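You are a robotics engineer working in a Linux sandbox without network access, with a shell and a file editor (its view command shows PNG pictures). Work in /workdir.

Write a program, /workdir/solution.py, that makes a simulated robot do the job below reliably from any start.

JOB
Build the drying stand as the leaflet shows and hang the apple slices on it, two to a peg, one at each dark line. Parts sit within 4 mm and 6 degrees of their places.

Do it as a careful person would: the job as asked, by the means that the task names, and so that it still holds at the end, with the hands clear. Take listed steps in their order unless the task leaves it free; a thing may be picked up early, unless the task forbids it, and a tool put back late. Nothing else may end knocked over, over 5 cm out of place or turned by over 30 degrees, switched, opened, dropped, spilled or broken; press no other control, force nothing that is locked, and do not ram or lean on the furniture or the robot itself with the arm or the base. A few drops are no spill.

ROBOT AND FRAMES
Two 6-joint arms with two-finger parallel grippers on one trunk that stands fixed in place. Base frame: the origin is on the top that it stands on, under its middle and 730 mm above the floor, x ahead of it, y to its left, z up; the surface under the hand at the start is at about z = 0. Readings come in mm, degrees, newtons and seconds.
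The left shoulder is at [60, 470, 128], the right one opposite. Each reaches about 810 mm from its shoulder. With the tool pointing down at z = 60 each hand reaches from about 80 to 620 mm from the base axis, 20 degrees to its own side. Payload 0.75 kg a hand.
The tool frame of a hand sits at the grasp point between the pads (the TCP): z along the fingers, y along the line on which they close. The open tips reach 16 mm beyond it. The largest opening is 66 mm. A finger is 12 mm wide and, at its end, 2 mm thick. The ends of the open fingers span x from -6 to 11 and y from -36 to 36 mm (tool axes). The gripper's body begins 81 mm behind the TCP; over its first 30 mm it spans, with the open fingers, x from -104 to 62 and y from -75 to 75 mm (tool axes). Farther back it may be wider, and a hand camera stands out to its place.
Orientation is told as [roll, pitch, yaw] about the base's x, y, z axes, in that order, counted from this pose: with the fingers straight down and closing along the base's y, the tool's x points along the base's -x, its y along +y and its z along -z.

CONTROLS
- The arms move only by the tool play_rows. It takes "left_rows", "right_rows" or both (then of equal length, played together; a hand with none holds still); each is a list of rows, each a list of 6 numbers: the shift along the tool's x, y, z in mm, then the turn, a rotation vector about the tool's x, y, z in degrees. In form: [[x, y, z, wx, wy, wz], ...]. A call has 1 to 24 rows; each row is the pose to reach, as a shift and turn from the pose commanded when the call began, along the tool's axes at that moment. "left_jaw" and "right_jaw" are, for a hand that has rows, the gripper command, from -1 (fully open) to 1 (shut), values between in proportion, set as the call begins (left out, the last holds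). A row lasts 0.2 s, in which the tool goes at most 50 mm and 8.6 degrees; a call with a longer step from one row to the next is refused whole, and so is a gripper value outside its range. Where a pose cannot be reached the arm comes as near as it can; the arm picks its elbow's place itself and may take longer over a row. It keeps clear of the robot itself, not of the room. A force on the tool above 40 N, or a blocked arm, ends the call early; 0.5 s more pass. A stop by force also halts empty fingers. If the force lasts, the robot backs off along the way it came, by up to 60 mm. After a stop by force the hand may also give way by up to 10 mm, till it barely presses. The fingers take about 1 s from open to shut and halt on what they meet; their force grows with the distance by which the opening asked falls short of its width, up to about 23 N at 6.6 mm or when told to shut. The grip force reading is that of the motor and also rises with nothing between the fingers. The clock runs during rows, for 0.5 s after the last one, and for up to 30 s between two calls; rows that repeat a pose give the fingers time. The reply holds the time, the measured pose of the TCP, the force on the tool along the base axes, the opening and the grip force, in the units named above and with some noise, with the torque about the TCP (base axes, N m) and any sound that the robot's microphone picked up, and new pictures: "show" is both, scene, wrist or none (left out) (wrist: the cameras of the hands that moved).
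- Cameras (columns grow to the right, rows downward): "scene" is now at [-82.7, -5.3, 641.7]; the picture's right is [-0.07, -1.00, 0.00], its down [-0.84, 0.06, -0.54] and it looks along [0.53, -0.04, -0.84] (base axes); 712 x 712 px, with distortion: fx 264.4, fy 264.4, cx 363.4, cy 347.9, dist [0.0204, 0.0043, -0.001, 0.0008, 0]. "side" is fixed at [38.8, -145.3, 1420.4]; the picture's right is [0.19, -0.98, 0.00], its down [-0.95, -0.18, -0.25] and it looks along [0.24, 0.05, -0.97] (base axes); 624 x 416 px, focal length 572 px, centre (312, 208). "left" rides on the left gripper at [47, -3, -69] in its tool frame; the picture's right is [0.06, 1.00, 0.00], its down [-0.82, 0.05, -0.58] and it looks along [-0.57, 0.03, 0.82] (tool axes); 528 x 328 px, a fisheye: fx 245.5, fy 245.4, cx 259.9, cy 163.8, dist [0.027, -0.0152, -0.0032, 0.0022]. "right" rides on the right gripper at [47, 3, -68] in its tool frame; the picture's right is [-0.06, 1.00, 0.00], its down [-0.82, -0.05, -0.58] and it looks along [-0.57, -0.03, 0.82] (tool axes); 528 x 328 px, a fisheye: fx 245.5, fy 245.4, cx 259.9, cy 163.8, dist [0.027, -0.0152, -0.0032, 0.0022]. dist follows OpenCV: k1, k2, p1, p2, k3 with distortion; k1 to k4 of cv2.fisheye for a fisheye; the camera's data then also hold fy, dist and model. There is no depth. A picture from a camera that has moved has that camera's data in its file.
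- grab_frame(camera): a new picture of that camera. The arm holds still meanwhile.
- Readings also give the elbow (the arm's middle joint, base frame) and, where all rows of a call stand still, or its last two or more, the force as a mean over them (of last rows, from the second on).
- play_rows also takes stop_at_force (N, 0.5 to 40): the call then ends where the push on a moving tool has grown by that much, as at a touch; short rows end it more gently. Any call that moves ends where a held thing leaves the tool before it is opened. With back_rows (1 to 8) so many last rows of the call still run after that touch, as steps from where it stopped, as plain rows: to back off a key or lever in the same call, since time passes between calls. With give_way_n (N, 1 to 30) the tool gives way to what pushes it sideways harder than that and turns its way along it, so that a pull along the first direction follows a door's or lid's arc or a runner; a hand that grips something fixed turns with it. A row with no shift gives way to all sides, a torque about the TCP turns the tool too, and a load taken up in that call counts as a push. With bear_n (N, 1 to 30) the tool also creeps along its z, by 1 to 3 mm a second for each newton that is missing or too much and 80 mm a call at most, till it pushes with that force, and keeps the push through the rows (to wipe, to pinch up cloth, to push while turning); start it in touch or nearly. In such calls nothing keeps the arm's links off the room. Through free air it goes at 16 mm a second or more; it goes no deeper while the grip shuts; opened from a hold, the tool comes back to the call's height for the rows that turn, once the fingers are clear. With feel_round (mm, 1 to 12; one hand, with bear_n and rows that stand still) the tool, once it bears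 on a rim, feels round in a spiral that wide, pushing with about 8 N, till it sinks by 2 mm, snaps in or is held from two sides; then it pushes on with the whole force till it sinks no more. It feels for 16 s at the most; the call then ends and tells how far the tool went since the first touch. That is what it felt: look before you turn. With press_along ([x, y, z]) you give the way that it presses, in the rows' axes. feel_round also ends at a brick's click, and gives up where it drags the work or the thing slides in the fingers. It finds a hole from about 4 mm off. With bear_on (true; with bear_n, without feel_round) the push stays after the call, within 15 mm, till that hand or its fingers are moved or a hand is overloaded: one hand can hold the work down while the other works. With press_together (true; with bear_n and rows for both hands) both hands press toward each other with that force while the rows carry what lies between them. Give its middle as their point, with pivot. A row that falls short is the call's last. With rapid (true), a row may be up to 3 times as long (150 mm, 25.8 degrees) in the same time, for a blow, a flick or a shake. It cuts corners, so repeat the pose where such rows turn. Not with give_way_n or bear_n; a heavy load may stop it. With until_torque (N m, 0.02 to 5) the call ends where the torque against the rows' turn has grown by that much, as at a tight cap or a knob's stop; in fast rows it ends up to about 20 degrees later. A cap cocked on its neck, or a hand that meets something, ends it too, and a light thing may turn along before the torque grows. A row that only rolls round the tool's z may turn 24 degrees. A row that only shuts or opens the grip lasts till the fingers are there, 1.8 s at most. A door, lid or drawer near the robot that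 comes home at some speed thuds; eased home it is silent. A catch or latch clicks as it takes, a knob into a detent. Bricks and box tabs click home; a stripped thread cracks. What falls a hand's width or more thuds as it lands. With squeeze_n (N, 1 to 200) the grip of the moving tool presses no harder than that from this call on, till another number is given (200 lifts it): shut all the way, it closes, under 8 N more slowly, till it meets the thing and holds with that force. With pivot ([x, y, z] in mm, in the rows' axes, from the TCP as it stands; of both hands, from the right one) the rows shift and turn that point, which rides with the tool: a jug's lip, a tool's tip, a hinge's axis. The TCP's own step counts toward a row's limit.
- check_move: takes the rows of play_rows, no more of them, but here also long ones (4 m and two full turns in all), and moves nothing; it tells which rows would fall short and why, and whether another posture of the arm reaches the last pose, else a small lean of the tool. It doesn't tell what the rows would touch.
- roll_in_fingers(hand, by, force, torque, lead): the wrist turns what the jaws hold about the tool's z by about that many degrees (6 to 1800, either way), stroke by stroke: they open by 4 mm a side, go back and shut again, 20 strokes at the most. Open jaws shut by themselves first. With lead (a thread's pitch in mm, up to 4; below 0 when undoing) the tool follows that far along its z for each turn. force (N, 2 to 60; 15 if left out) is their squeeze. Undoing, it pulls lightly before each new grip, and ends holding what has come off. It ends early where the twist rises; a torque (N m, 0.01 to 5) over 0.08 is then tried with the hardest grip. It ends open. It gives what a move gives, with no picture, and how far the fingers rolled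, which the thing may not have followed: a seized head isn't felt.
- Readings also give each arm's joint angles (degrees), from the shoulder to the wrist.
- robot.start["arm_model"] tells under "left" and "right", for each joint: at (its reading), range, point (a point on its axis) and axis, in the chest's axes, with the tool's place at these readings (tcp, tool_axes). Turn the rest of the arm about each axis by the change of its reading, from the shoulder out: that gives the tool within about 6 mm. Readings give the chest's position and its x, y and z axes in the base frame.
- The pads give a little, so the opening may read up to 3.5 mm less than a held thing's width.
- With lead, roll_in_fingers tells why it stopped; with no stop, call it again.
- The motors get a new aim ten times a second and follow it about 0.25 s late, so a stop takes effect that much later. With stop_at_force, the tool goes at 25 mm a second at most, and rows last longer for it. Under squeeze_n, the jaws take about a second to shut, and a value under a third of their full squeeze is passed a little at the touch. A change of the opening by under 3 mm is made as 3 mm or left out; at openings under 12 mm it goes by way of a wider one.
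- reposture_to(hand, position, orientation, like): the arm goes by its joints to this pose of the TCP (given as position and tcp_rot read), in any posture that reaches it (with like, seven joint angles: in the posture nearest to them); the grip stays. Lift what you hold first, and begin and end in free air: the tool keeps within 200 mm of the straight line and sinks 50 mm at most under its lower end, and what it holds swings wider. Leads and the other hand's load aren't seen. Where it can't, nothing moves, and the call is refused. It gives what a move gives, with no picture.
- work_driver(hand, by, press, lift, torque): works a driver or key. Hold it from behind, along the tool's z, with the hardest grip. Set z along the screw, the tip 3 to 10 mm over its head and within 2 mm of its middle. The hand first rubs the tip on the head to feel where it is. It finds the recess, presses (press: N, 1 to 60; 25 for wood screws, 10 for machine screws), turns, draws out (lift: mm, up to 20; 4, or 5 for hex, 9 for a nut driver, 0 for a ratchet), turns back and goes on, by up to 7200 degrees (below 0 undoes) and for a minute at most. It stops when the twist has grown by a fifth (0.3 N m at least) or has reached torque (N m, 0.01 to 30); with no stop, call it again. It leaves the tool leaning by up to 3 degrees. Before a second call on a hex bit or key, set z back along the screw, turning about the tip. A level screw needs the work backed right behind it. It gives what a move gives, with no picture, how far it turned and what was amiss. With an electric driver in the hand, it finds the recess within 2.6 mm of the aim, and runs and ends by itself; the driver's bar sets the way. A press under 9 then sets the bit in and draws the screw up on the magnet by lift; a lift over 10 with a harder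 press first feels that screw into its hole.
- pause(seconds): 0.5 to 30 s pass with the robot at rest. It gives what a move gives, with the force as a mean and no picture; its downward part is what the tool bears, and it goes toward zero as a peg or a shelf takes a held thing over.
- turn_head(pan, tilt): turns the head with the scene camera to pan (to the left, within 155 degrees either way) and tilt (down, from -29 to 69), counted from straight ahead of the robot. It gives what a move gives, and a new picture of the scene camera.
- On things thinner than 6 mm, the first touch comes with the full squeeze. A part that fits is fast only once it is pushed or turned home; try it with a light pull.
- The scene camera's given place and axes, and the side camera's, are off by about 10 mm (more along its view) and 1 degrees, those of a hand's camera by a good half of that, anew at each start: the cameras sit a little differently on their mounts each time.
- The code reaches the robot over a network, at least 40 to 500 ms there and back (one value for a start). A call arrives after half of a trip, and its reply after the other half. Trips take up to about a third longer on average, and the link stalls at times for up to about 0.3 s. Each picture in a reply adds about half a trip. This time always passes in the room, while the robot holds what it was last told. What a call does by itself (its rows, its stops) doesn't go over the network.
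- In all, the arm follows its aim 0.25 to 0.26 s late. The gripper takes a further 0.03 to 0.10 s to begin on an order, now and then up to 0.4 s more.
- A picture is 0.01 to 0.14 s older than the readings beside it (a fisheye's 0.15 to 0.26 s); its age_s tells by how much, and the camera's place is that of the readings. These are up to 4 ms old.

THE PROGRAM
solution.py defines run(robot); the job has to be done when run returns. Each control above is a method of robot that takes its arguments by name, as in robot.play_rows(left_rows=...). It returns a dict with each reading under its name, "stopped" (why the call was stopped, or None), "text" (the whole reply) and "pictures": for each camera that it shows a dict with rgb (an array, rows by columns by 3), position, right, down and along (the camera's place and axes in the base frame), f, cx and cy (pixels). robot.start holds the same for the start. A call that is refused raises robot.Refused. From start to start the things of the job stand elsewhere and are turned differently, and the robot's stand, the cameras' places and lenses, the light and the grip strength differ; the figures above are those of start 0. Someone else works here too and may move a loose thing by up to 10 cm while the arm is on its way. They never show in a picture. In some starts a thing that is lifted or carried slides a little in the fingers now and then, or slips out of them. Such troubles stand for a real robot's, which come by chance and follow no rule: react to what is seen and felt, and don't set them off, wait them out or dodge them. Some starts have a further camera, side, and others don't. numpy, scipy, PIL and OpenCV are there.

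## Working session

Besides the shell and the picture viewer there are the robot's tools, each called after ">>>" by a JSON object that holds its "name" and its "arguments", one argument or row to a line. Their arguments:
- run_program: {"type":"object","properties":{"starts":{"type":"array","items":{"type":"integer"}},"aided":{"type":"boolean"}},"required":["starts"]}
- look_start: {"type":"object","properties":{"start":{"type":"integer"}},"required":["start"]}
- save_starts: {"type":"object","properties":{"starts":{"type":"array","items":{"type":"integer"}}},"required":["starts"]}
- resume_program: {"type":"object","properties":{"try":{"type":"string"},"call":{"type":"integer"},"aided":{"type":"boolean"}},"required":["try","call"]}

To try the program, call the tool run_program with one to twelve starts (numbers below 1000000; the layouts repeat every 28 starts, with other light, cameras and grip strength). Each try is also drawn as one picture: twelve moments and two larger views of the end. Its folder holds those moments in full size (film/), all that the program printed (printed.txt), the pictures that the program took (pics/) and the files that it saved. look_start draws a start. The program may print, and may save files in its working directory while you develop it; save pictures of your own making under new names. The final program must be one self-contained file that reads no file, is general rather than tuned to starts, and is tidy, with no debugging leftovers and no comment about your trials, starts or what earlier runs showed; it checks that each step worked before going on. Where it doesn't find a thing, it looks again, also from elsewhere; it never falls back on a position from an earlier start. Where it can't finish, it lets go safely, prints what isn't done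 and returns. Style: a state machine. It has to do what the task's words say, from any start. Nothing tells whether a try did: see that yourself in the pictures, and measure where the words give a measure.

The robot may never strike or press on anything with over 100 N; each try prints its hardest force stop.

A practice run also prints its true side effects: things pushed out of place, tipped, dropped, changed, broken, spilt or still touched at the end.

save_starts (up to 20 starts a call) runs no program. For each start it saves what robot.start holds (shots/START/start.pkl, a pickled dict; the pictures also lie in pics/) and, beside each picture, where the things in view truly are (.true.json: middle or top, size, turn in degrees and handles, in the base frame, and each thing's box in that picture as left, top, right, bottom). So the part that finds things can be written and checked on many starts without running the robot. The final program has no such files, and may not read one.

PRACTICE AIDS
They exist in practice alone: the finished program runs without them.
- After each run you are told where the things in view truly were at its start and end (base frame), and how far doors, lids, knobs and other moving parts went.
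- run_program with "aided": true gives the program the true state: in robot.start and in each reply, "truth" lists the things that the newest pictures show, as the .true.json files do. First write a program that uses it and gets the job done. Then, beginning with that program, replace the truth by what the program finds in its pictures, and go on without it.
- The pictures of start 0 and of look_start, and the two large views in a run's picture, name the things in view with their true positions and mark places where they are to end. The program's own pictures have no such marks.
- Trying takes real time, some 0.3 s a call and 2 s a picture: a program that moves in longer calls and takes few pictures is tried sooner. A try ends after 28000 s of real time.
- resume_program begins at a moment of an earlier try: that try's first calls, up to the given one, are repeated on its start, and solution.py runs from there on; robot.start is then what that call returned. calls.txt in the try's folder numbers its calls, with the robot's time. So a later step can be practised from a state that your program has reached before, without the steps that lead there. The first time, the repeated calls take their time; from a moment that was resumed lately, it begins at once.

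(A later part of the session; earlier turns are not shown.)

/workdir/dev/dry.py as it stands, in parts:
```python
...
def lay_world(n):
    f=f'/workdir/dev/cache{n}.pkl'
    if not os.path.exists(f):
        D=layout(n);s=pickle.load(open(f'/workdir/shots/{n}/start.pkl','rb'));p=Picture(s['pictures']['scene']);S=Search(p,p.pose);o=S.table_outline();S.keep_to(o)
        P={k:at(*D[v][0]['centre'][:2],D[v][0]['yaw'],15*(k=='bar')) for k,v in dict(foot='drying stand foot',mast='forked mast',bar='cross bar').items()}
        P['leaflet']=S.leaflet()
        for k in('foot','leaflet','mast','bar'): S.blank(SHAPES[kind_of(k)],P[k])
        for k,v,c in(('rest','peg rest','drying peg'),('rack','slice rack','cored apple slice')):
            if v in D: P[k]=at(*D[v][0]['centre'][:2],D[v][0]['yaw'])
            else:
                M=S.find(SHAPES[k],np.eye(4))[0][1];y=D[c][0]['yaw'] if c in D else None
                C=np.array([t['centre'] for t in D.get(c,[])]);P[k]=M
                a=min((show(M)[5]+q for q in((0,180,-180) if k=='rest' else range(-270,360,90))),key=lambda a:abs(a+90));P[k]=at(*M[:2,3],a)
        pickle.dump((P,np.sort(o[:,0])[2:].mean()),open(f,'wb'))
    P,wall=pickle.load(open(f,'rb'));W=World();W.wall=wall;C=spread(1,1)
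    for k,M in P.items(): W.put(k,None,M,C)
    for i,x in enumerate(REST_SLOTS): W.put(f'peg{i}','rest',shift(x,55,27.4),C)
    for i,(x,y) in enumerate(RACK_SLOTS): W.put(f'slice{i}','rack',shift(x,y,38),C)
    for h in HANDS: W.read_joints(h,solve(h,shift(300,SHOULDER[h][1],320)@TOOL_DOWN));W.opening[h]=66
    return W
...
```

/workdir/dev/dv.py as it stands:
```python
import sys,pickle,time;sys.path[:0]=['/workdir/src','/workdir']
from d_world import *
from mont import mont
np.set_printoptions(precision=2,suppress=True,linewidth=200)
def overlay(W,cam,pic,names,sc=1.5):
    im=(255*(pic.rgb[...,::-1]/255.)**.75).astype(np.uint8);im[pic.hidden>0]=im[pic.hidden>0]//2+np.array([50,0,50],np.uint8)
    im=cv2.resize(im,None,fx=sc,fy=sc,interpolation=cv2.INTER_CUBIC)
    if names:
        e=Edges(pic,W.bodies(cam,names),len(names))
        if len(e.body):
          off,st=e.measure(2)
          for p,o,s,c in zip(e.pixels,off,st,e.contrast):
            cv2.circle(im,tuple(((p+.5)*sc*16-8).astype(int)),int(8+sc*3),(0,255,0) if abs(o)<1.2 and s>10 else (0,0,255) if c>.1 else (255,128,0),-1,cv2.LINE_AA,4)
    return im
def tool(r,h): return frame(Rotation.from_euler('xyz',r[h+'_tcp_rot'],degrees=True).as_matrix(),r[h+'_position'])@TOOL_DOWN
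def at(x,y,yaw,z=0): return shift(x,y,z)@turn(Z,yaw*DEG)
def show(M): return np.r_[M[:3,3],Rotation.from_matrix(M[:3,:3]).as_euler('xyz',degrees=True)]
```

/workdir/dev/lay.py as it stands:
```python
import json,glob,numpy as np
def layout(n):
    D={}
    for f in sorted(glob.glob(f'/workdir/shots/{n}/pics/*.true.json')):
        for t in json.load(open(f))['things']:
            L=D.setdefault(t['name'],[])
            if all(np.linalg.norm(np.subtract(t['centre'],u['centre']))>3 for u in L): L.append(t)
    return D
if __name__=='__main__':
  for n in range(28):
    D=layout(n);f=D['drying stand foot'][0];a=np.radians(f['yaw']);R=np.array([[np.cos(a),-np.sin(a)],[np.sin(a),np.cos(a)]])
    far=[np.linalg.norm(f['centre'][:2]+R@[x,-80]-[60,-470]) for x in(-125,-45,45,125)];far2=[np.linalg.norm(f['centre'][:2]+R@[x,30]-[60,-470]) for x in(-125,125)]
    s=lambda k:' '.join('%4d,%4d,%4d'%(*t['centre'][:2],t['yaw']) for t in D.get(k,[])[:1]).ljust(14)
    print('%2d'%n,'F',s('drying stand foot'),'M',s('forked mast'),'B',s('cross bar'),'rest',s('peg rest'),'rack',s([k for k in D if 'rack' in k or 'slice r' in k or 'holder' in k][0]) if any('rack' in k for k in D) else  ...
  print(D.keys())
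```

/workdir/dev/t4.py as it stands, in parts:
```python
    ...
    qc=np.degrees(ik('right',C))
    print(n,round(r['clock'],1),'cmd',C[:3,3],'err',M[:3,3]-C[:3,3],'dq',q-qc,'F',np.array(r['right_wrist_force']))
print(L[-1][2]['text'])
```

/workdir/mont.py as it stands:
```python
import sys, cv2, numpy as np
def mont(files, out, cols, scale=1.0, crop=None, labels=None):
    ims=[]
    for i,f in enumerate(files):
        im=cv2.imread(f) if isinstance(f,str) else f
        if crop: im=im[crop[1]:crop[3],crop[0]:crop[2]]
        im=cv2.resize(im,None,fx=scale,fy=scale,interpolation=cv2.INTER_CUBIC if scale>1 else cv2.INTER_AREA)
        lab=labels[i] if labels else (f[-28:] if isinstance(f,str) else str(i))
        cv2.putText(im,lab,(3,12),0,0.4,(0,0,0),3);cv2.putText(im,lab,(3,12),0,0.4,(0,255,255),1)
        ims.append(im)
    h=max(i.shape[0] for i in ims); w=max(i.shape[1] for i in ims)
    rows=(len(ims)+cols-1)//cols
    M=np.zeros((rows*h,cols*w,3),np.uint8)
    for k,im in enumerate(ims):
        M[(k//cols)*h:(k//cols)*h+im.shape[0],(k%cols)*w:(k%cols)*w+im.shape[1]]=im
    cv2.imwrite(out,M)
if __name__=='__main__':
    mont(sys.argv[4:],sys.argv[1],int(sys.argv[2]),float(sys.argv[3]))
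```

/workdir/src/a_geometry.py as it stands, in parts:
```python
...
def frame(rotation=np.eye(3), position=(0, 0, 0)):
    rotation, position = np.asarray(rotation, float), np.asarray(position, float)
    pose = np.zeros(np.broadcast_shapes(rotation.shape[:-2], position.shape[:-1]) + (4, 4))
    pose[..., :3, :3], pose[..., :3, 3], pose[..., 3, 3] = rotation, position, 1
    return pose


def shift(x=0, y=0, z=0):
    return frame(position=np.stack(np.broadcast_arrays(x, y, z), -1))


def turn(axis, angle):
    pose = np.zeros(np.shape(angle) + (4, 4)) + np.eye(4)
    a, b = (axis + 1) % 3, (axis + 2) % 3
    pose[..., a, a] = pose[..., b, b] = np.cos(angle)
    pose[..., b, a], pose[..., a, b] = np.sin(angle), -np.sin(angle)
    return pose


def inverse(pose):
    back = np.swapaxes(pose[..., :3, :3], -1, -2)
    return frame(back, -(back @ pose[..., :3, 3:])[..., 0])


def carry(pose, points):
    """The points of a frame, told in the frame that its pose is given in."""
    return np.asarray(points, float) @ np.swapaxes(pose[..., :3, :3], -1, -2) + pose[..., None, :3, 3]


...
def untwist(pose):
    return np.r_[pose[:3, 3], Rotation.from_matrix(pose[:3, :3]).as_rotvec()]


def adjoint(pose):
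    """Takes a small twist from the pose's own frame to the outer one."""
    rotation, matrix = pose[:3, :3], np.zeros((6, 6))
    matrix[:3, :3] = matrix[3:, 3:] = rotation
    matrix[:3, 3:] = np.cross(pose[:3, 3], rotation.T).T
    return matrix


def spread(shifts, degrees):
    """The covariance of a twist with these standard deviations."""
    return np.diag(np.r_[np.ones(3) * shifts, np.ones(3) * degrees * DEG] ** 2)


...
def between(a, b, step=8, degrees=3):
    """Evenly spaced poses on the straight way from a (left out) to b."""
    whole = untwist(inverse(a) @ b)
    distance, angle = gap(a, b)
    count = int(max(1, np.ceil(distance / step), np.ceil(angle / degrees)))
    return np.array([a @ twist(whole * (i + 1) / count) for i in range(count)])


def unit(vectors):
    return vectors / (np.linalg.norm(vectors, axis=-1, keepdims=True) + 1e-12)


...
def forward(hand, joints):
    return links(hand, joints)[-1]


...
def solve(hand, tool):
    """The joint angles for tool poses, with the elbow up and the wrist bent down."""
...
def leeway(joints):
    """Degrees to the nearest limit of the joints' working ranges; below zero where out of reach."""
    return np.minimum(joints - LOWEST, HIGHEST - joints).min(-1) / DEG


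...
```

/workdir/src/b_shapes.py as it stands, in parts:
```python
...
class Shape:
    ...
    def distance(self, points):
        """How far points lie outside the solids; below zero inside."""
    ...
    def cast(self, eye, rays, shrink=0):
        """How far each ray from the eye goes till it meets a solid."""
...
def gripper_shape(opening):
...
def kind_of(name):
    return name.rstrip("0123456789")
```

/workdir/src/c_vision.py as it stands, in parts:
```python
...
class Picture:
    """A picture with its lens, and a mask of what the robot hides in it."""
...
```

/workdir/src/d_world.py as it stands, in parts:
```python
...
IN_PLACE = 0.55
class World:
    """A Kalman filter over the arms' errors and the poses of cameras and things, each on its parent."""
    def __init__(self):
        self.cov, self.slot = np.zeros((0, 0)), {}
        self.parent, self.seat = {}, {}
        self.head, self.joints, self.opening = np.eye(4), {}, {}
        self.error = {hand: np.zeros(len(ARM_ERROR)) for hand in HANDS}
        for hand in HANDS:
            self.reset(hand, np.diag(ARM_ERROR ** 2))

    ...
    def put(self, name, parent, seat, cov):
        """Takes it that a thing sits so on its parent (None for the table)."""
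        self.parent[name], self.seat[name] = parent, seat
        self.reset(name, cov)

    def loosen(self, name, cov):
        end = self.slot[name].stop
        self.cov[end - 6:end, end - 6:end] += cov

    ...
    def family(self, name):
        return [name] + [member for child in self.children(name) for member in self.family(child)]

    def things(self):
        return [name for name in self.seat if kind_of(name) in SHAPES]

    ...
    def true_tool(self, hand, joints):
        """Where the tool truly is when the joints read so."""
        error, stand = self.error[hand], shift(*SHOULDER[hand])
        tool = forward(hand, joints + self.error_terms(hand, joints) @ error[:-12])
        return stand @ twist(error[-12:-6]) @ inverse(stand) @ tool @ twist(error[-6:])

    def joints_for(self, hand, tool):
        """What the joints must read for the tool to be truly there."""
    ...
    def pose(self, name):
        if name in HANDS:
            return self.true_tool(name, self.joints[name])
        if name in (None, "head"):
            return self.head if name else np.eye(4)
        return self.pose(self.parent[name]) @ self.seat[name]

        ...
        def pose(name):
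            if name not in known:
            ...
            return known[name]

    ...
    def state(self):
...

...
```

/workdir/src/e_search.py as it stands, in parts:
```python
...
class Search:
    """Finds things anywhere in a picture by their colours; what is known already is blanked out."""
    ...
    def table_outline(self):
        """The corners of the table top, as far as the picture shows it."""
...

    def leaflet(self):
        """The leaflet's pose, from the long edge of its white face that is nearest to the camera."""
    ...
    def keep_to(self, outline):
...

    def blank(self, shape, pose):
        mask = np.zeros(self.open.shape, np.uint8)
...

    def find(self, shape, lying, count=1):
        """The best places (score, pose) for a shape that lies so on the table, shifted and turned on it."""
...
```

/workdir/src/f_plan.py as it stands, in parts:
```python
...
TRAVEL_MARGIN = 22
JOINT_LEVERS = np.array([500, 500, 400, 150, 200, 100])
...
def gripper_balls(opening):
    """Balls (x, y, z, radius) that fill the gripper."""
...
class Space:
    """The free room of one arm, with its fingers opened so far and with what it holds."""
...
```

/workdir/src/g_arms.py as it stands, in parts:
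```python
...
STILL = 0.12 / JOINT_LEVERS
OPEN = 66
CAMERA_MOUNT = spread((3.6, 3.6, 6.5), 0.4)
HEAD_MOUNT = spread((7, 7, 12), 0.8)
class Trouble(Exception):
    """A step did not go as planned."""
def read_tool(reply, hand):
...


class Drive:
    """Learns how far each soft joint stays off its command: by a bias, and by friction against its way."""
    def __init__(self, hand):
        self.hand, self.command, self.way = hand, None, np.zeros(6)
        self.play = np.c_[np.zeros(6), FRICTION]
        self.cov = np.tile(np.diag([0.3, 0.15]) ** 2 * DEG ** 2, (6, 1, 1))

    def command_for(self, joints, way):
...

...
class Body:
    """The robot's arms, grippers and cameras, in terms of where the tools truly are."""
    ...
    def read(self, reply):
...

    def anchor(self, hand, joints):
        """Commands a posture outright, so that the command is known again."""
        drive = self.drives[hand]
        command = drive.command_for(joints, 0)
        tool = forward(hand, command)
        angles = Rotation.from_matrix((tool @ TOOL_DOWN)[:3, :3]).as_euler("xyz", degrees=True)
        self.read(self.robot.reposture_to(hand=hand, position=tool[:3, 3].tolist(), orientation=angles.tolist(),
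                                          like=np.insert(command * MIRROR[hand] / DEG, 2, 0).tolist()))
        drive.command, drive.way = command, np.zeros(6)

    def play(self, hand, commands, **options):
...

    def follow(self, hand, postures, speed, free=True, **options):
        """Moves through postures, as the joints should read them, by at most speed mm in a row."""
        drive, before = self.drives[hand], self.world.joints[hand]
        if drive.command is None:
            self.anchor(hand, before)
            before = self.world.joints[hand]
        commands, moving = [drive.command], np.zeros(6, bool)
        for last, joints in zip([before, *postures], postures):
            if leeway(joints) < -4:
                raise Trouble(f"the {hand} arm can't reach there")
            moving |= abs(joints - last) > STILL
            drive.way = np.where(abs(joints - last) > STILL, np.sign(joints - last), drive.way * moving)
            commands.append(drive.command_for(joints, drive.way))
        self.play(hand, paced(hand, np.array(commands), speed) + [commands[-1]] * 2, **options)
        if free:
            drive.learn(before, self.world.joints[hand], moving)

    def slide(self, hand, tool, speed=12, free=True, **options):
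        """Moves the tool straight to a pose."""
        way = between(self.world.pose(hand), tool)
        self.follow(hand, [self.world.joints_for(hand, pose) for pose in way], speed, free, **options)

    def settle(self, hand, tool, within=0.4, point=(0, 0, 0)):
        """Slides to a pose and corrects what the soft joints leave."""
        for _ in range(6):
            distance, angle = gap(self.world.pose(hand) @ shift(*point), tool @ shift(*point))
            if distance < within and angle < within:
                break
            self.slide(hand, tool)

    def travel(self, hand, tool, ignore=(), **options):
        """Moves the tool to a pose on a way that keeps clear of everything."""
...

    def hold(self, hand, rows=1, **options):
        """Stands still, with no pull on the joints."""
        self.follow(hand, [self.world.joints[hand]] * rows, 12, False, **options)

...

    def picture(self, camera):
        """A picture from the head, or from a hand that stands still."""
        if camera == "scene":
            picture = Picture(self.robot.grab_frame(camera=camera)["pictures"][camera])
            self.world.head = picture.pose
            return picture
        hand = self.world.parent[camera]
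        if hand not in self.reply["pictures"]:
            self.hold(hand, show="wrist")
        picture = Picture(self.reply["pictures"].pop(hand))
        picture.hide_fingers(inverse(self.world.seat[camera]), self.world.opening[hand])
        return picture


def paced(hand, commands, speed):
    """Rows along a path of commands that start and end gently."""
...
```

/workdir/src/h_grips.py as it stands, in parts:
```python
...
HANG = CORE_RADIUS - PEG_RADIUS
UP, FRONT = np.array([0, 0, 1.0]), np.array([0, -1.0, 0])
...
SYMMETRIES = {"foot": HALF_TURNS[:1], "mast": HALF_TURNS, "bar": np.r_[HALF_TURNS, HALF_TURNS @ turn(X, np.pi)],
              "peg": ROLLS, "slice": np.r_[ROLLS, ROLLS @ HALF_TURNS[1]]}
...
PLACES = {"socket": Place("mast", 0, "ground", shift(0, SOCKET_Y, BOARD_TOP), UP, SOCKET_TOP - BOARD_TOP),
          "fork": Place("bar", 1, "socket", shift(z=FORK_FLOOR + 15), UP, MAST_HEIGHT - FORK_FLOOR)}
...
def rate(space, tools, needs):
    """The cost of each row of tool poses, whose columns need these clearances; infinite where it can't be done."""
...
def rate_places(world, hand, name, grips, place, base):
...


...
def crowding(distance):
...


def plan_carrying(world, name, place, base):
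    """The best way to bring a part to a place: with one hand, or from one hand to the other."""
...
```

```bash
cd /workdir; df -h . | tail -1; python - <<'E'
s=open('src/g_arms.py').read()
old=s[s.index('    def follow(self'):s.index('    def settle(')]
new='''    def follow(self, hand, postures, speed, free=True, **options):
        """Moves through postures, as the joints should read them, by at most speed mm in a row.

        A free move starts from where the arm is and teaches its drive; one in contact goes on from the last aim.
        """
        drive = self.drives[hand]
        if drive.command is None:
            self.anchor(hand, self.world.joints[hand])
        before = self.world.joints[hand]
        commands, moving = [drive.command], np.zeros(6, bool)
        for last, joints in zip([before if free else drive.aim, *postures], postures):
            if leeway(joints) < -4:
                raise Trouble(f"the {hand} arm can't reach there")
            moving |= abs(joints - last) > STILL
            drive.way = np.where(abs(joints - last) > STILL, np.sign(joints - last), drive.way * moving)
            commands.append(drive.command_for(joints, drive.way))
        drive.aim = postures[-1]
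        self.play(hand, paced(hand, np.array(commands), speed) + [commands[-1]] * 2, **options)
        if free:
            drive.learn(before, self.world.joints[hand], moving)

    def slide(self, hand, tool, speed=12, free=True, **options):
        """Moves the tool straight to a pose."""
        start = self.world.true_tool(hand, self.world.joints[hand] if free else self.drives[hand].aim)
        self.follow(hand, [self.world.joints_for(hand, pose) for pose in between(start, tool)], speed, free, **options)

'''
s=s.replace(old,new)
s=s.replace("self.hand, self.command, self.way = hand, None, np.zeros(6)","self.hand, self.command, self.aim, self.way = hand, None, None, np.zeros(6)")
s=s.replace("drive.command, drive.way = command, np.zeros(6)","drive.command, drive.aim, drive.way = command, joints, np.zeros(6)")
old=s[s.index('    def hold(self'):s.index('    def picture(')]
new='''    def relax(self, hand):
        """Takes the pull off the joints, so that the arm stays where it is."""
        self.drives[hand].aim = self.world.joints[hand]
        self.follow(hand, [self.world.joints[hand]], 12, False)

    def grip(self, hand, opening, squeeze=200):
        self.play(hand, [self.drives[hand].command] * 5, squeeze_n=squeeze, **{hand + "_jaw": 1 - 2 * opening / OPEN})

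'''
s=s.replace(old,new)
s=s.replace('''        if hand not in self.reply["pictures"]:
            self.hold(hand, show="wrist")
        picture = Picture(self.reply["pictures"].pop(hand))
''','''        self.play(hand, [self.drives[hand].command], show="wrist")
        picture = Picture(self.reply["pictures"][hand])
''')
open('src/g_arms.py','w').write(s)
s=open('src/d_world.py').read()
s=s.replace("self.head, self.joints, self.opening = np.eye(4), {}, {}","self.head, self.wall, self.joints, self.opening = np.eye(4), np.inf, {}, {}")
open('src/d_world.py','w').write(s)
E
cat >> src/h_grips.py <<'E'


ATTITUDES = np.array([turn(Z, way * DEG) @ turn(Y, tilt * DEG) @ turn(Z, (roll - way) * DEG) @ TOOL_DOWN
                      for tilt in (0, 20, 40, 60) for way in range(0, 360, 30 if tilt else 360) for roll in range(0, 360, 30)])
SIGHT = np.array([-np.sin(20 * DEG), 0, np.cos(20 * DEG)])


def plan_view(world, hand, point, distance, side):
    """A tool pose whose camera sees a point from that far, and as nearly as may be from that side."""
    sights = ATTITUDES[:, :3, :3] @ SIGHT
    tools = frame(position=point - distance * sights) @ ATTITUDES @ shift(*-world.seat[hand + " camera"][:3, 3])
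    space = Space(world, hand, world.opening[hand])
    costs = (rate(space, tools[:, None], (TRAVEL_MARGIN + 8,)) + 20 * (1 + sights @ unit(np.array(side, float)))
             + np.linalg.norm((solve(hand, tools) - world.joints[hand]) * JOINT_LEVERS, axis=1) / 300)
    for best in np.argsort(costs)[:40]:
        eye = shift(*(distance * sights[best] - point))
        depth, _ = cast([(shape, eye @ pose) for shape, pose in space.bodies], sights[best][None])
        if np.isfinite(costs[best]) and depth[0] > distance - 50:
            return tools[best]
    return None


def plan_meeting(world, giver, name, grip):
    """Where two hands best meet with a part: the giver's tool pose and the taker's symmetric copy of its grip."""
    taker, kind = OTHER[giver], kind_of(name)
    holds = world.seat[name] @ SYMMETRIES[kind] @ grip.pose
    balls = gripper_balls(grip.opening)
    crowded = crowding((gripper_shape(round(world.opening[giver])).distance(carry(holds, balls[:, :3])) - balls[:, 3]).min(-1))
    spots = shift(*np.array(list(itertools.product((260, 340), (-60, 60), (250, 310)))).T)
    gives = (spots[:, None] @ ATTITUDES).reshape(-1, 4, 4)
    costs = rate(Space(world, giver, world.opening[giver], other_arm=False), gives[:, None], (30,))
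    chosen = np.argsort(costs)[:300]
    gives, costs = gives[chosen], costs[chosen, None] + crowded
    takes = (gives[:, None] @ holds)[np.isfinite(costs)]
    costs[np.isfinite(costs)] += rate(Space(world, taker, grip.opening, [name], other_arm=False),
                                      np.stack([takes, takes @ shift(z=-60)], 1), (25, 25))
    best, copy = np.unravel_index(costs.argmin(), costs.shape)
    return (gives[best], copy) if np.isfinite(costs[best, copy]) else None
E
cat > src/i_job.py <<'E'
from h_grips import *

# ---------------------------------------------------------------- the job

PARKED = {hand: shift(290, SHOULDER[hand][Y], 320) @ TOOL_DOWN for hand in HANDS}
SQUEEZE = {"mast": 200, "bar": 200, "peg": 200, "slice": 5}
FOUND_YAWS = {"foot": (0, 180), "rack": (0, 90), "rest": (0, 180), "bar": (0,), "mast": range(0, 180, 30)}
STORED = {"rest": {f"peg{i}": shift(x, 55.4, 27.4) for i, x in enumerate(REST_SLOTS)},
          "rack": {f"slice{i}": shift(x, y, 37.9) for i, (x, y) in enumerate(RACK_SLOTS)}}
STORED_PLAY = {"rest": spread((1.5, 3, 0.3), (0.2, 0.01, 1.2)), "rack": spread((1, 1, 0.3), (2, 0.01, 1))}
SEATED_PLAY = {"mast": spread((0.3, 0.3, 1), (0.7, 0.7, 0.8)), "bar": spread((0.4, 0.3, 0.5), (0.8, 1, 1)),
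               "peg": spread((0.2, 1, 0.2), (0.7, 0.01, 0.7)), "slice": spread((0.7, 2, 0.4), (2, 0.01, 2))}
GRIP_PLAY = spread((1.5, 0.4, 1.5), (1.5, 3, 1.5))
NUDGED = spread((2, 2, 0.02), (0.01, 0.01, 0.7))


def lying_doubt(seat, shifts, degrees):
    """The covariance, in its own frame, of a thing that lies flat and may be shifted and turned so much."""
    into = adjoint(frame(seat[:3, :3].T))
    return into @ spread((shifts, shifts, 0.1), (0.05, 0.05, degrees)) @ into.T


class State(enum.Enum):
    PREPARE, SURVEY, TOUR, CHOOSE, PICK, HAND_OVER, BRING, FIT, RELEASE, FINISH, DONE = range(11)


class Job:
    """The state machine; each state is the method of its name and returns the next state."""

    def __init__(self, robot):
        self.world = World()
        self.body = Body(robot, self.world)
        self.filled = {"ground": "foot"}
        self.state = State.PREPARE
        self.goal = self.part = self.plan = self.hand = self.grip = self.copy = None

    def step(self):
        self.state = getattr(self, self.state.name.lower())()

    def root(self, name):
        return name if self.world.parent[name] in (None, *HANDS) else self.root(self.world.parent[name])

    def look(self, hand, *names):
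        """Matches these things, each with all that is joined to it, in a new picture of the hand's camera."""
        picture, support = self.body.picture(hand + " camera"), {}
        for name in names:
            support.update(self.world.match(hand + " camera", picture, self.world.family(self.root(name))))
        return support

    def expect(self, hand, *names):
        support = self.look(hand, *names)
        for name in names:
            if support.get(name, 0) < IN_PLACE:
                raise Trouble(f"the {name} is not where it should be")

    def park(self, hand):
        if gap(self.world.pose(hand), PARKED[hand])[0] > 40:
            self.body.travel(hand, PARKED[hand])

    def prepare(self):
        world, body, start = self.world, self.body, self.body.reply
        for hand in HANDS:
            picture = Picture(start["pictures"][hand])
            world.put(hand + " camera", hand, inverse(read_tool(start, hand)) @ picture.pose, CAMERA_MOUNT)
            world.match(hand + " camera", picture, [hand])
        for hand in HANDS:
            body.anchor(hand, solve(hand, shift(*world.pose(hand)[:2, 3], PARKED[hand][Z, 3]) @ TOOL_DOWN))
            body.slide(hand, PARKED[hand], 40)
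        body.robot.turn_head(pan=0, tilt=63)
        world.put("scene", "head", np.eye(4), HEAD_MOUNT)
        return State.SURVEY

    def survey(self):
        world, picture = self.world, self.body.picture("scene")
        search = Search(picture, world.pose("scene"))
        outline = search.table_outline()
        world.wall = np.sort(outline[:, X])[2:].mean()
        search.keep_to(outline)
        world.put("leaflet", None, search.leaflet(), spread(1, 1))
        search.blank(SHAPES["leaflet"], world.pose("leaflet"))
        for name, yaws in FOUND_YAWS.items():
            shape = SHAPES[name]
            _, seat = search.find(shape, shift(z=-shape.bounds[0, Z]))[0]
            doubt = lying_doubt(seat, 20, 12 if name == "mast" else 3)
            world.put(name, None, seat, doubt)
            for child, child_seat in STORED.get(name, {}).items():
                world.put(child, name, child_seat, STORED_PLAY[name])
            world.choose("scene", picture, name, None, [seat @ turn(Z, yaw * DEG) for yaw in yaws], doubt)
            search.eye = world.pose("scene")
            for member in world.family(name):
                search.blank(SHAPES[kind_of(member)], world.pose(member))
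        return State.TOUR

    def tour(self):
        world, body = self.world, self.body
        for hand, sights in (("left", ("rest", "foot", "rest")), ("right", ("rack", "foot", "bar", "foot"))):
            for number, name in enumerate(sights):
                point = world.pose(name)[:3, 3] + 20 * UP
                side = unit(SHOULDER[hand] - point) * (0.6, 0.6, 0) + UP + turn(Z, 2.0 * number)[:3, 0] * 0.5
                tool = plan_view(world, hand, point, 230 if number else 320, side)
                if tool is not None:
                    body.travel(hand, tool)
                    picture = body.picture(hand + " camera")
                    for other in dict.fromkeys((name, *FOUND_YAWS)):
                        world.match(hand + " camera", picture, world.family(other))
                    picture.hidden[:] = 0
                    world.match(hand + " camera", picture, [hand])
            self.park(hand)
        return State.CHOOSE

    def choose(self):
        world = self.world
        open_places = [goal for goal in PLACES if goal not in self.filled]
        if not open_places:
            return State.FINISH
        step = min(PLACES[goal].step for goal in open_places)

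        def remoteness(pose):
            return np.linalg.norm(pose[:3, 3] - SHOULDER["right"])

        self.goal = max((goal for goal in open_places if PLACES[goal].step == step),
                        key=lambda goal: remoteness(world.pose(self.filled[PLACES[goal].on]) @ PLACES[goal].seat))
        place = PLACES[self.goal]
        parts = [name for name in world.things() if kind_of(name) == place.kind and name not in self.filled.values()]
        self.part = min(parts, key=lambda name: remoteness(world.pose(name)))
        self.plan = plan_carrying(world, self.part, place, world.pose(self.filled[place.on]))
        if np.isinf(self.plan.cost):
            raise Trouble(f"no hand can bring the {self.part} to the {self.goal}")
        return State.PICK

    def take(self, hand, grip, copy):
        """Comes up to the part, looking on the way, and shuts the fingers on it."""
        world, body, name = self.world, self.body, self.part
        hold = SYMMETRIES[kind_of(name)][copy] @ grip.pose
        body.grip(hand, grip.opening)
        body.travel(hand, world.pose(name) @ hold @ shift(z=-60))
        self.expect(hand, name)
        body.slide(hand, world.pose(name) @ hold @ shift(z=-25))
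        self.expect(hand, name)
        body.slide(hand, world.pose(name) @ hold @ shift(z=-8))
        body.settle(hand, world.pose(name) @ hold, 0.7)
        body.relax(hand)
        body.grip(hand, 0, SQUEEZE[kind_of(name)])
        body.grip(hand, 0, SQUEEZE[kind_of(name)])
        if not -4 < world.opening[hand] - grip.width < 2:
            raise Trouble(f"the fingers missed the {name}")
        into = adjoint(grip.pose)
        world.put(name, hand, inverse(grip.pose), into @ GRIP_PLAY @ into.T)
        self.hand, self.grip = hand, grip

    def pick(self):
        world, plan = self.world, self.plan
        self.park(OTHER[plan.hand])
        root = self.root(self.part)
        self.take(plan.hand, plan.grip, plan.copy)
        self.body.slide(self.hand, shift(z=45) @ world.pose(self.hand))
        if root != self.part:
            world.loosen(root, NUDGED)
        self.expect(self.hand, self.part)
        return State.HAND_OVER if plan.taker else State.BRING

    def hand_over(self):
        world, body, giver, grip = self.world, self.body, self.hand, self.grip
        meeting = plan_meeting(world, giver, self.part, self.plan.taker_grip)
        if meeting is None:
            raise Trouble(f"the hands find no place to pass the {self.part} on")
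        body.travel(giver, meeting[0])
        body.relax(giver)
        self.expect(giver, self.part)
        self.take(self.plan.taker, self.plan.taker_grip, meeting[1])
        body.grip(giver, grip.opening)
        body.slide(giver, world.pose(giver) @ shift(z=-60))
        self.park(giver)
        self.expect(self.hand, self.part)
        return State.BRING

    def aim(self, out, aside=(0, 0, 0)):
        """The tool pose that holds the part so far out from its seat."""
        place = PLACES[self.goal]
        return (self.world.pose(self.filled[place.on]) @ shift(*(place.out * out + aside)) @ place.seat @ self.copy
                @ inverse(self.world.seat[self.part]))

    def bring(self):
        world, place = self.world, PLACES[self.goal]
        base = self.filled[place.on]
        grip = self.grip._replace(pose=inverse(world.seat[self.part]))
        costs = rate_places(world, self.hand, self.part, [grip], place, world.pose(base))[0]
        self.copy = SYMMETRIES[place.kind][costs.argmin()]
        self.body.travel(self.hand, self.aim(place.depth + 25))
        self.expect(self.hand, base, self.part)
        return State.FIT

    def fit(self):
        world, body, hand, place = self.world, self.body, self.hand, PLACES[self.goal]
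        base = self.filled[place.on]
        aside = UP * HANG * (place.kind == "slice")
        body.slide(hand, self.aim(place.depth + 8, aside))
        self.expect(hand, base, self.part)
        body.settle(hand, self.aim(place.depth + 3, aside))
        self.expect(hand, base, self.part)
        body.settle(hand, self.aim(place.depth + 1, aside))
        for out in np.arange(place.depth - 3, -4.1, -4):
            body.slide(hand, self.aim(out, aside), 4, False)
            print(out, (untwist(inverse(self.aim(out, aside) @ world.seat[self.part]) @ world.pose(self.part)) / np.repeat([1, DEG], 3)).round(1), body.reply[hand + "_wrist_force"], world.opening[hand])
        self.look(hand, base, self.part)
        return State.RELEASE

    def release(self):
        world, body, hand, place = self.world, self.body, self.hand, PLACES[self.goal]
        base = self.filled[place.on]
        body.relax(hand)
        body.grip(hand, self.grip.opening)
        world.put(self.part, base, place.seat, SEATED_PLAY[place.kind])
        world.loosen("foot", NUDGED)
        body.slide(hand, world.pose(hand) @ shift(z=-60))
        self.expect(hand, self.part)
        self.filled[self.goal] = self.part
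        return State.CHOOSE

    def finish(self):
        for hand in HANDS:
            self.park(hand)
        return State.DONE
E
cat > dev/hook.py <<'E'
"""development wrapper: checkpoints, look dumps, terse log"""
import sys,os,glob,pickle,time,traceback
sys.path[:0]=['/workdir/src','/workdir/dev','/workdir']
import numpy as np, i_job as J
from dv import overlay,show
import cv2
class Rec:
    def __init__(s,r): s.r=r;s.start=r.start;s.Refused=r.Refused;s.n=0;s.log=[];s.clock=r.start['clock'];s.truth=None
    def __getattr__(s,name):
        f=getattr(s.r,name)
        def g(**k):
            r=f(**k);s.n+=1;s.clock=r.get('clock',s.clock)
            if r.get('truth'): s.truth=r['truth']
            s.log.append((s.n,name,k,{a:b for a,b in r.items() if a not in('pictures','arm_model')}));return r
        return g
F=None
def P(*a): print(*a,file=F);F.flush()
def run(robot,stop=None,dump=True,tweak=None):
    global F
    F=open('log.txt','w');rec=Rec(robot);job=None;os.makedirs('ck',exist_ok=True);os.makedirs('lk',exist_ok=True)
    if robot.start['clock']>0.05:
        for f in sorted(glob.glob('/workdir/runs/*/ck/*.pkl'),key=os.path.getmtime,reverse=True):
            if abs(float(f.split('_')[-1][:-4])-robot.start['clock'])<0.06:
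                rec.n,job=pickle.load(open(f,'rb'))
                if np.allclose(job.body.reply['right_position'],robot.start.get('right_position',job.body.reply['right_position']),atol=1): break
                job=None
        if job is None: print('no checkpoint',robot.start['clock']);return
        job.body.robot=rec;P('resumed',f)
    else: job=J.Job(rec)
    m0=J.World.match;cnt=[0]
    def match(W,cam,pic,names,*a,**k):
        before=pickle.dumps(W) if dump else None;t=time.time()
        sup=m0(W,cam,pic,names,*a,**k);cnt[0]+=1
        P('   m%d c%d %s'%(cnt[0],rec.n,cam[0]),' '.join('%s:%.2f'%(n.replace('slice','s').replace('peg','p'),v) for n,v in sup.items()))
        if dump and not a:
            if not hasattr(pic,'file'):
                pic.file=os.path.abspath('lk/p%03d.pkl'%cnt[0]);d=dict(pic.__dict__,blurred={},rgb=pic.rgb.astype(np.uint8));pickle.dump(d,open(pic.file,'wb'))
            pickle.dump((before,cam,pic.file,names,{k:v for k,v in zip('p s e'.split(),W.state()[:3])},rec.truth),open('lk/m%03d.pkl'%cnt[0],'wb'))
        return sup
    J.World.match=match;J.print=P
    l0=J.Drive.learn
    def learn(d,b,a,mv):
        e=J.untwist(J.inverse(J.forward(d.hand,d.aim))@J.forward(d.hand,a))
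        P('      c%d %s moved %.1f miss %.2f mm %.2f deg'%(rec.n,d.hand[0],J.gap(J.forward(d.hand,b),J.forward(d.hand,a))[0],np.linalg.norm(e[:3]),np.linalg.norm(e[3:])/J.DEG),((a-d.aim)/J.DEG).round(2),d.way.astype(int));l0(d,b,a,mv)
    J.Drive.learn=learn
    if tweak: tweak(job)
    t0=time.time()
    try:
        while job.state!=J.State.DONE:
            job.body.robot=None;job.body.reply={k:v for k,v in job.body.reply.items() if k!='pictures' or job.state==J.State.PREPARE}
            pickle.dump((rec.n,job),open('ck/%04d_%s_%.1f.pkl'%(rec.n,job.state.name,rec.clock),'wb'));job.body.robot=rec
            P('== c%d t%.0f real%.0f %s %s %s %s'%(rec.n,rec.clock,time.time()-t0,job.state.name,job.part,job.goal,job.hand))
            if stop and stop(job): break
            job.step()
    except Exception: P(traceback.format_exc());print(traceback.format_exc()[-400:])
    pickle.dump(rec.log,open('calls.pkl','wb'))
    print('end',job.state.name,len(job.filled)-1,'calls',rec.n,'real %.0f'%(time.time()-t0))
E
cat > solution.py <<'E'
import sys
sys.path.insert(0,'/workdir/dev')
import hook
def run(robot):
    hook.run(robot,stop=lambda j:'fork' in j.filled)
E
cd dev; python -c "import hook"
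```

```text
/dev/vda        252G  1.9G   80G   3% /
```

>>> {"name": "run_program", "arguments": {
  "starts": [1],
  "aided": true
}}

```text
start 1: the program ran to its end; ended at 156 s after 82 calls; force stops 0; side effects: gr cross bar is still touched; gr cross bar does not stay where it was left; picture: runs/011_start1/film.png
truly, at the start (base frame, mm): drying stand foot middle [461.0, -122.0, 29.0], turned -97.0 degrees; forked mast middle [141.0, 21.0, 73.0], turned 158.0 degrees; cross bar middle [267.0, -101.0, 15.0], turned 112.0 degrees; drying peg middle [445.0, 216.0, 27.0], turned -116.0 degrees; cored apple slice middle [299.0, -366.0, 38.0], turned -102.0 degrees; cored apple slice middle [283.0, -444.0, 38.0], turned -102.0 degrees; drying peg middle [426.0, 177.0, 27.0], turned -116.0 degrees; cored apple slice middle [342.0, -375.0, 38.0], turned -102.0 degrees; cored apple slice middle [326.0, -453.0, 38.0], turned -102.0 degrees; drying peg middle [408.0, 140.0, 27.0], turned -116.0 degrees; cored apple slice middle [385.0, -384.0, 38.0], turned -102.0 degrees; cored apple slice middle [369.0, -462.0, 38.0], turned -102.0 degrees; drying peg middle [390.0, 103.0, 27.0], turned -116.0 degrees; cored apple slice middle [428.0, -393.0, 38.0], turned -102.0 degrees; cored apple slice middle [412.0, -471.0, 38.0], turned -102.0 degrees; peg rest middle [408.0, 163.0, 14.0], turned -116.0 degrees
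truly, at the end (base frame, mm): drying stand foot middle [461.0, -122.0, 29.0], turned -97.0 degrees; forked mast middle [604.0, -161.0, 12.0], turned 125.0 degrees; cross bar middle [516.0, -128.0, 209.0], turned 83.0 degrees; drying peg middle [445.0, 216.0, 27.0], turned -116.0 degrees; cored apple slice middle [299.0, -366.0, 38.0], turned -102.0 degrees; cored apple slice middle [283.0, -444.0, 38.0], turned -102.0 degrees; drying peg middle [426.0, 177.0, 27.0], turned -116.0 degrees; cored apple slice middle [342.0, -375.0, 38.0], turned -102.0 degrees; cored apple slice middle [326.0, -453.0, 38.0], turned -102.0 degrees; drying peg middle [408.0, 140.0, 27.0], turned -116.0 degrees; cored apple slice middle [385.0, -384.0, 38.0], turned -102.0 degrees; cored apple slice middle [369.0, -462.0, 38.0], turned -102.0 degrees; drying peg middle [390.0, 103.0, 27.0], turned -116.0 degrees; cored apple slice middle [428.0, -393.0, 38.0], turned -102.0 degrees; cored apple slice middle [412.0, -471.0, 38.0], turned -102.0 degrees; slice rack middle [355.0, -418.0, 12.0], turned -102.0 degrees
 getattr(self, self.state.name.lower())()
                 ~~~~~~~~~~~~~~~~~~~~~~~~~~~~~~~~~~~~~~^^
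  File "/workdir/src/i_job.py", line 190, in bring
    self.expect(self.hand, base, self.part)
    ~~~~~~~~~~~^^^^^^^^^^^^^^^^^^^^^^^^^^^^
  File "/workdir/src/i_job.py", line 54, in expect
    raise Trouble(f"the {name} is not where it should be")
g_arms.Trouble: the mast is not where it should be

end BRING 1 calls 82 real 151
```

```bash
cd /workdir/runs/011_start1; cut -c1-150 log.txt | grep -v "^   m[0-9]* c[0-9]* . *$" | sed -n '22,125p'
```

```text
   m16 c8 l rest:0.83 p0:0.94 p1:0.85 p2:0.65 p3:0.61
   m17 c8 l foot:1.00
   m19 c8 l bar:0.96
   m20 c8 l mast:0.99
   m21 c8 l left:0.97
      c9 l moved 284.8 miss 6.46 mm 0.62 deg [-0.21 -0.71 -0.02  0.36 -0.36 -0.39] [-1  1 -1 -1 -1  1]
   m22 c10 l foot:0.97
   m23 c10 l rack:0.91 s3:0.82
   m27 c10 l left:0.91
      c11 l moved 189.0 miss 3.84 mm 1.16 deg [ 0.16  0.83 -0.45 -0.07  0.68 -0.36] [-1 -1  1  1  1 -1]
   m28 c12 l rest:0.74 p0:0.89 p1:0.90 p2:0.92 p3:0.92
   m29 c12 l foot:1.00
   m33 c12 l left:0.95
      c13 l moved 347.5 miss 2.58 mm 0.82 deg [ 0.09 -0.65  0.47 -0.41 -0.2   0.59] [ 1 -1  1 -1  1  1]
      c14 r moved 85.9 miss 3.28 mm 0.21 deg [ 0.05  0.55 -0.07  0.05 -0.3  -0.02] [-1  1  1  1 -1  1]
   m34 c15 r rack:0.84 s0:0.89 s1:0.95 s2:0.96 s3:0.94 s4:0.90 s5:0.90 s6:0.93 s7:0.94
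   m35 c15 r foot:1.00
   m39 c15 r right:0.94
      c16 r moved 331.9 miss 5.04 mm 0.47 deg [-0.04 -0.33 -0.4  -0.28  0.35  0.16] [ 1  1 -1 -1 -1  1]
   m40 c17 r foot:0.98
   m41 c17 r rack:0.96 s1:0.86 s2:0.87
   m43 c17 r bar:0.91
   m45 c17 r right:0.94
      c18 r moved 172.3 miss 2.37 mm 0.29 deg [-0.3   0.48 -0.17  0.33 -0.05 -0.5 ] [ 1 -1  1  1 -1 -1]
   m46 c19 r bar:0.98
   m47 c19 r foot:1.00
   m49 c19 r rest:0.86 p0:0.68 p1:0.49 p2:0.65 p3:0.74
   m50 c19 r mast:0.95
   m51 c19 r right:0.92
      c20 r moved 199.1 miss 0.95 mm 0.12 deg [-0.08 -0.17  0.34  0.14 -0.25 -0.18] [-1  1 -1 -1  1 -1]
   m52 c21 r foot:0.98
   m54 c21 r rest:0.66 p0:0.65 p1:0.76 p2:0.77 p3:0.88
   m55 c21 r bar:0.96
   m57 c21 r right:0.92
      c22 r moved 366.9 miss 2.54 mm 0.27 deg [ 0.15 -0.27  0.11 -0.1   0.39  0.2 ] [-1 -1  1  1  1  1]
== c22 t57 real51 CHOOSE None None None
== c22 t57 real51 PICK mast socket None
      c24 r moved 499.2 miss 2.67 mm 0.73 deg [ 0.23 -0.09 -0.16 -0.08 -0.59 -0.09] [ 1  1 -1  1 -1  1]
   m58 c25 r mast:0.86
      c26 r moved 33.7 miss 1.57 mm 0.32 deg [-0.08  0.12  0.09 -0.01  0.06  0.08] [ 1  1  1  1 -1 -1]
   m59 c27 r mast:0.80
      c28 r moved 16.1 miss 0.60 mm 0.24 deg [-0.06  0.19 -0.27 -0.06  0.31  0.15] [ 1  1  1  1 -1 -1]
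      c29 r moved 8.7 miss 0.62 mm 0.30 deg [ 0.08 -0.14  0.2  -0.02 -0.22  0.28] [ 1  1  1  1 -1 -1]
      c33 r moved 40.1 miss 5.26 mm 0.26 deg [-0.01  0.37  0.34 -0.12 -0.34 -0.35] [ 0 -1 -1 -1  1  1]
   m60 c34 r mast:0.81
== c34 t79 real71 BRING mast socket right
      c36 r moved 404.1 miss 1.40 mm 0.35 deg [ 0.12 -0.05  0.09 -0.1   0.09 -0.19] [ 1 -1  1  1 -1 -1]
   m61 c37 r foot:0.98
   m62 c37 r mast:0.68
== c37 t87 real79 FIT mast socket right
      c38 r moved 15.6 miss 1.55 mm 0.15 deg [-0.09  0.03 -0.25 -0.08  0.09  0.04] [-1  1  1  1 -1 -1]
   m63 c39 r foot:0.90
   m64 c39 r mast:0.67
      c40 r moved 6.6 miss 1.11 mm 0.52 deg [-0.13 -0.16  0.51  0.34 -0.38 -0.04] [ 1  1  1  1 -1 -1]
      c41 r moved 1.9 miss 1.05 mm 0.53 deg [-0.01  0.21 -0.64 -0.26  0.69  0.03] [ 1  1 -1 -1  1  0]
      c42 r moved 1.6 miss 0.65 mm 0.18 deg [ 0.03  0.03 -0.02 -0.16 -0.13  0.05] [ 1 -1  1  1 -1  0]
      c43 r moved 0.4 miss 0.40 mm 0.12 deg [-0.01  0.07 -0.09 -0.09  0.11  0.02] [-1 -1  0  1  1  0]
      c44 r moved 0.6 miss 0.46 mm 0.12 deg [-0.    0.01 -0.03 -0.04 -0.09  0.06] [ 0 -1  1  1 -1  0]
      c45 r moved 0.9 miss 0.59 mm 0.20 deg [ 0.03 -0.    0.07  0.15 -0.07  0.08] [0 0 1 0 1 0]
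   m65 c46 r foot:0.91
   m66 c46 r mast:0.62
      c47 r moved 0.4 miss 1.78 mm 0.27 deg [ 0.03 -0.04 -0.13  0.2   0.19 -0.04] [-1  1  1  0  0 -1]
      c48 r moved 1.1 miss 0.73 mm 0.14 deg [ 0.02 -0.05  0.03  0.1   0.04 -0.1 ] [-1  1  1 -1 -1  0]
      c49 r moved 1.9 miss 1.31 mm 0.17 deg [ 0.01  0.15 -0.04 -0.04 -0.01  0.09] [-1  1 -1 -1 -1  1]
      c50 r moved 0.6 miss 0.92 mm 0.42 deg [-0.    0.16 -0.11  0.02  0.21  0.3 ] [ 0 -1  1  1  0 -1]
      c51 r moved 2.2 miss 1.34 mm 0.40 deg [-0.   -0.18  0.11  0.08 -0.2  -0.28] [ 0 -1  1  0 -1 -1]
      c52 r moved 2.1 miss 1.27 mm 0.22 deg [ 0.04 -0.09  0.15 -0.03  0.15  0.  ] [ 0  1 -1 -1  1  1]
30.0 [-0.6  0.   1.3 -0.1  0.1 -0.2] [0.9, 0.8, 1.7] 35.1
26.0 [-1.5  0.3  3.3 -0.   0.4 -0.3] [2.1, -0.4, 3.7] 35.1
22.0 [-3.5  1.2  7.  -0.1  0.9 -0.5] [3.9, 0.2, 7.5] 35.1
18.0 [-5.5  1.3 10.9 -0.   1.4 -0.5] [2.9, 0.3, 9.6] 35.1
14.0 [-8.1  2.2 14.6  0.1  2.  -0.7] [4.1, 0.9, 11.0] 35.1
10.0 [-9.2  2.7 18.6  0.3  2.3 -0.8] [2.3, -0.4, 13.5] 35.1
6.0 [-11.    3.6  22.5   0.4   2.7  -0.9] [3.6, 0.6, 14.9] 35.1
2.0 [-12.3   4.3  26.4   0.7   3.1  -0.9] [2.4, 0.0, 16.9] 35.1
-2.0 [-13.8   4.8  30.1   0.9   3.5  -1. ] [3.4, -0.1, 18.4] 35.1
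   m67 c62 r foot:0.83
   m68 c62 r mast:0.14
== c62 t120 real116 RELEASE mast socket right
      c65 r moved 62.0 miss 4.95 mm 0.50 deg [ 0.11 -0.12 -0.53  0.08 -0.03  0.31] [-1 -1 -1 -1  1  0]
   m69 c66 r foot:0.96 mast:0.60
== c66 t128 real125 CHOOSE mast socket right
== c66 t128 real125 PICK bar fork right
      c68 r moved 272.3 miss 1.33 mm 0.25 deg [-0.22 -0.06 -0.07 -0.01  0.27  0.13] [ 1 -1  1 -1 -1 -1]
   m70 c69 r bar:0.96
      c70 r moved 38.0 miss 1.85 mm 0.25 deg [ 0.04  0.11  0.3   0.56 -0.26 -0.43] [ 1  1  1  1 -1 -1]
   m71 c71 r bar:0.98
      c72 r moved 16.8 miss 2.89 mm 0.45 deg [ 0.04  0.13  0.23 -0.06  0.09  0.06] [ 1  1 -1  1 -1 -1]
      c73 r moved 6.2 miss 1.34 mm 0.33 deg [-0.06 -0.11  0.17 -0.17  0.07  0.34] [ 1  1 -1  1 -1 -1]
      c74 r moved 1.3 miss 1.11 mm 0.28 deg [ 0.05  0.12  0.01 -0.11  0.01  0.27] [ 1  1 -1  1 -1 -1]
      c75 r moved 1.7 miss 0.65 mm 0.37 deg [-0.13  0.01 -0.05  0.32  0.25 -0.54] [-1 -1  0  1  0 -1]
      c79 r moved 43.5 miss 2.07 mm 0.30 deg [-0.05  0.2   0.02 -0.25 -0.12  0.12] [ 0 -1 -1 -1  1  1]
   m72 c80 r bar:0.96
== c80 t151 real145 BRING bar fork right
      c81 r moved 278.2 miss 2.97 mm 0.21 deg [ 0.16 -0.03 -0.48 -0.18  0.21  0.31] [ 1  1  1 -1 -1 -1]
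   m73 c82 r foot:0.99 mast:0.07
   m74 c82 r bar:0.64
Traceback (most recent call last):
  File "/workdir/dev/hook.py", line 54, in run
    job.step()
    ~~~~~~~~^^
  File "/workdir/src/i_job.py", line 38, in step
    self.state = getattr(self, self.state.name.lower())()
                 ~~~~~~~~~~~~~~~~~~~~~~~~~~~~~~~~~~~~~~^^
```

```bash
cd /workdir/dev; cat > lk.py <<'E'
"""python lk.py RUN scale cols [crop=x0,y0,x1,y1] m1 m2r(raw) m3n(rematch) ..."""
from dv import *
import i_job,glob
def load(run,m):
    d=glob.glob(f'/workdir/runs/{run}*')[0]
    before,cam,pf,names,after,truth=pickle.load(open(f'{d}/lk/m{m:03d}.pkl','rb'));W=pickle.loads(before)
    p=Picture.__new__(Picture);p.__dict__=pickle.load(open(pf,'rb'));p.rgb=p.rgb.astype(np.float32)
    return W,cam,p,names,after,truth
if __name__=='__main__':
    run,sc,cols=sys.argv[1],float(sys.argv[2]),int(sys.argv[3]);ims=[];crop=None;lab=[]
    for a in sys.argv[4:]:
        if a.startswith('crop='): crop=[int(int(v)*sc) for v in a[5:].split(',')];continue
        W,cam,p,names,after,truth=load(run,int(a.rstrip('rnb')))
        if a[-1]=='n': print(a,{k:round(v,2) for k,v in W.match(cam,p,names).items()})
        elif a[-1]!='b': W.parent,W.seat,W.error=after['p'],after['s'],after['e']
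        if a[-1]=='r': p.hidden[:]=0
        im=overlay(W,cam,p,[] if a[-1]=='r' else [n for n in W.things() if n!='leaflet'],sc)
        ims.append(im[crop[1]:crop[3],crop[0]:crop[2]] if crop else im);lab.append(a)
    mont(ims,'/workdir/v/a.png',cols,1,labels=lab)
E
python lk.py 011_start1 1.5 2 58 59 60 62 66 66r
```

```text
(no output)
```

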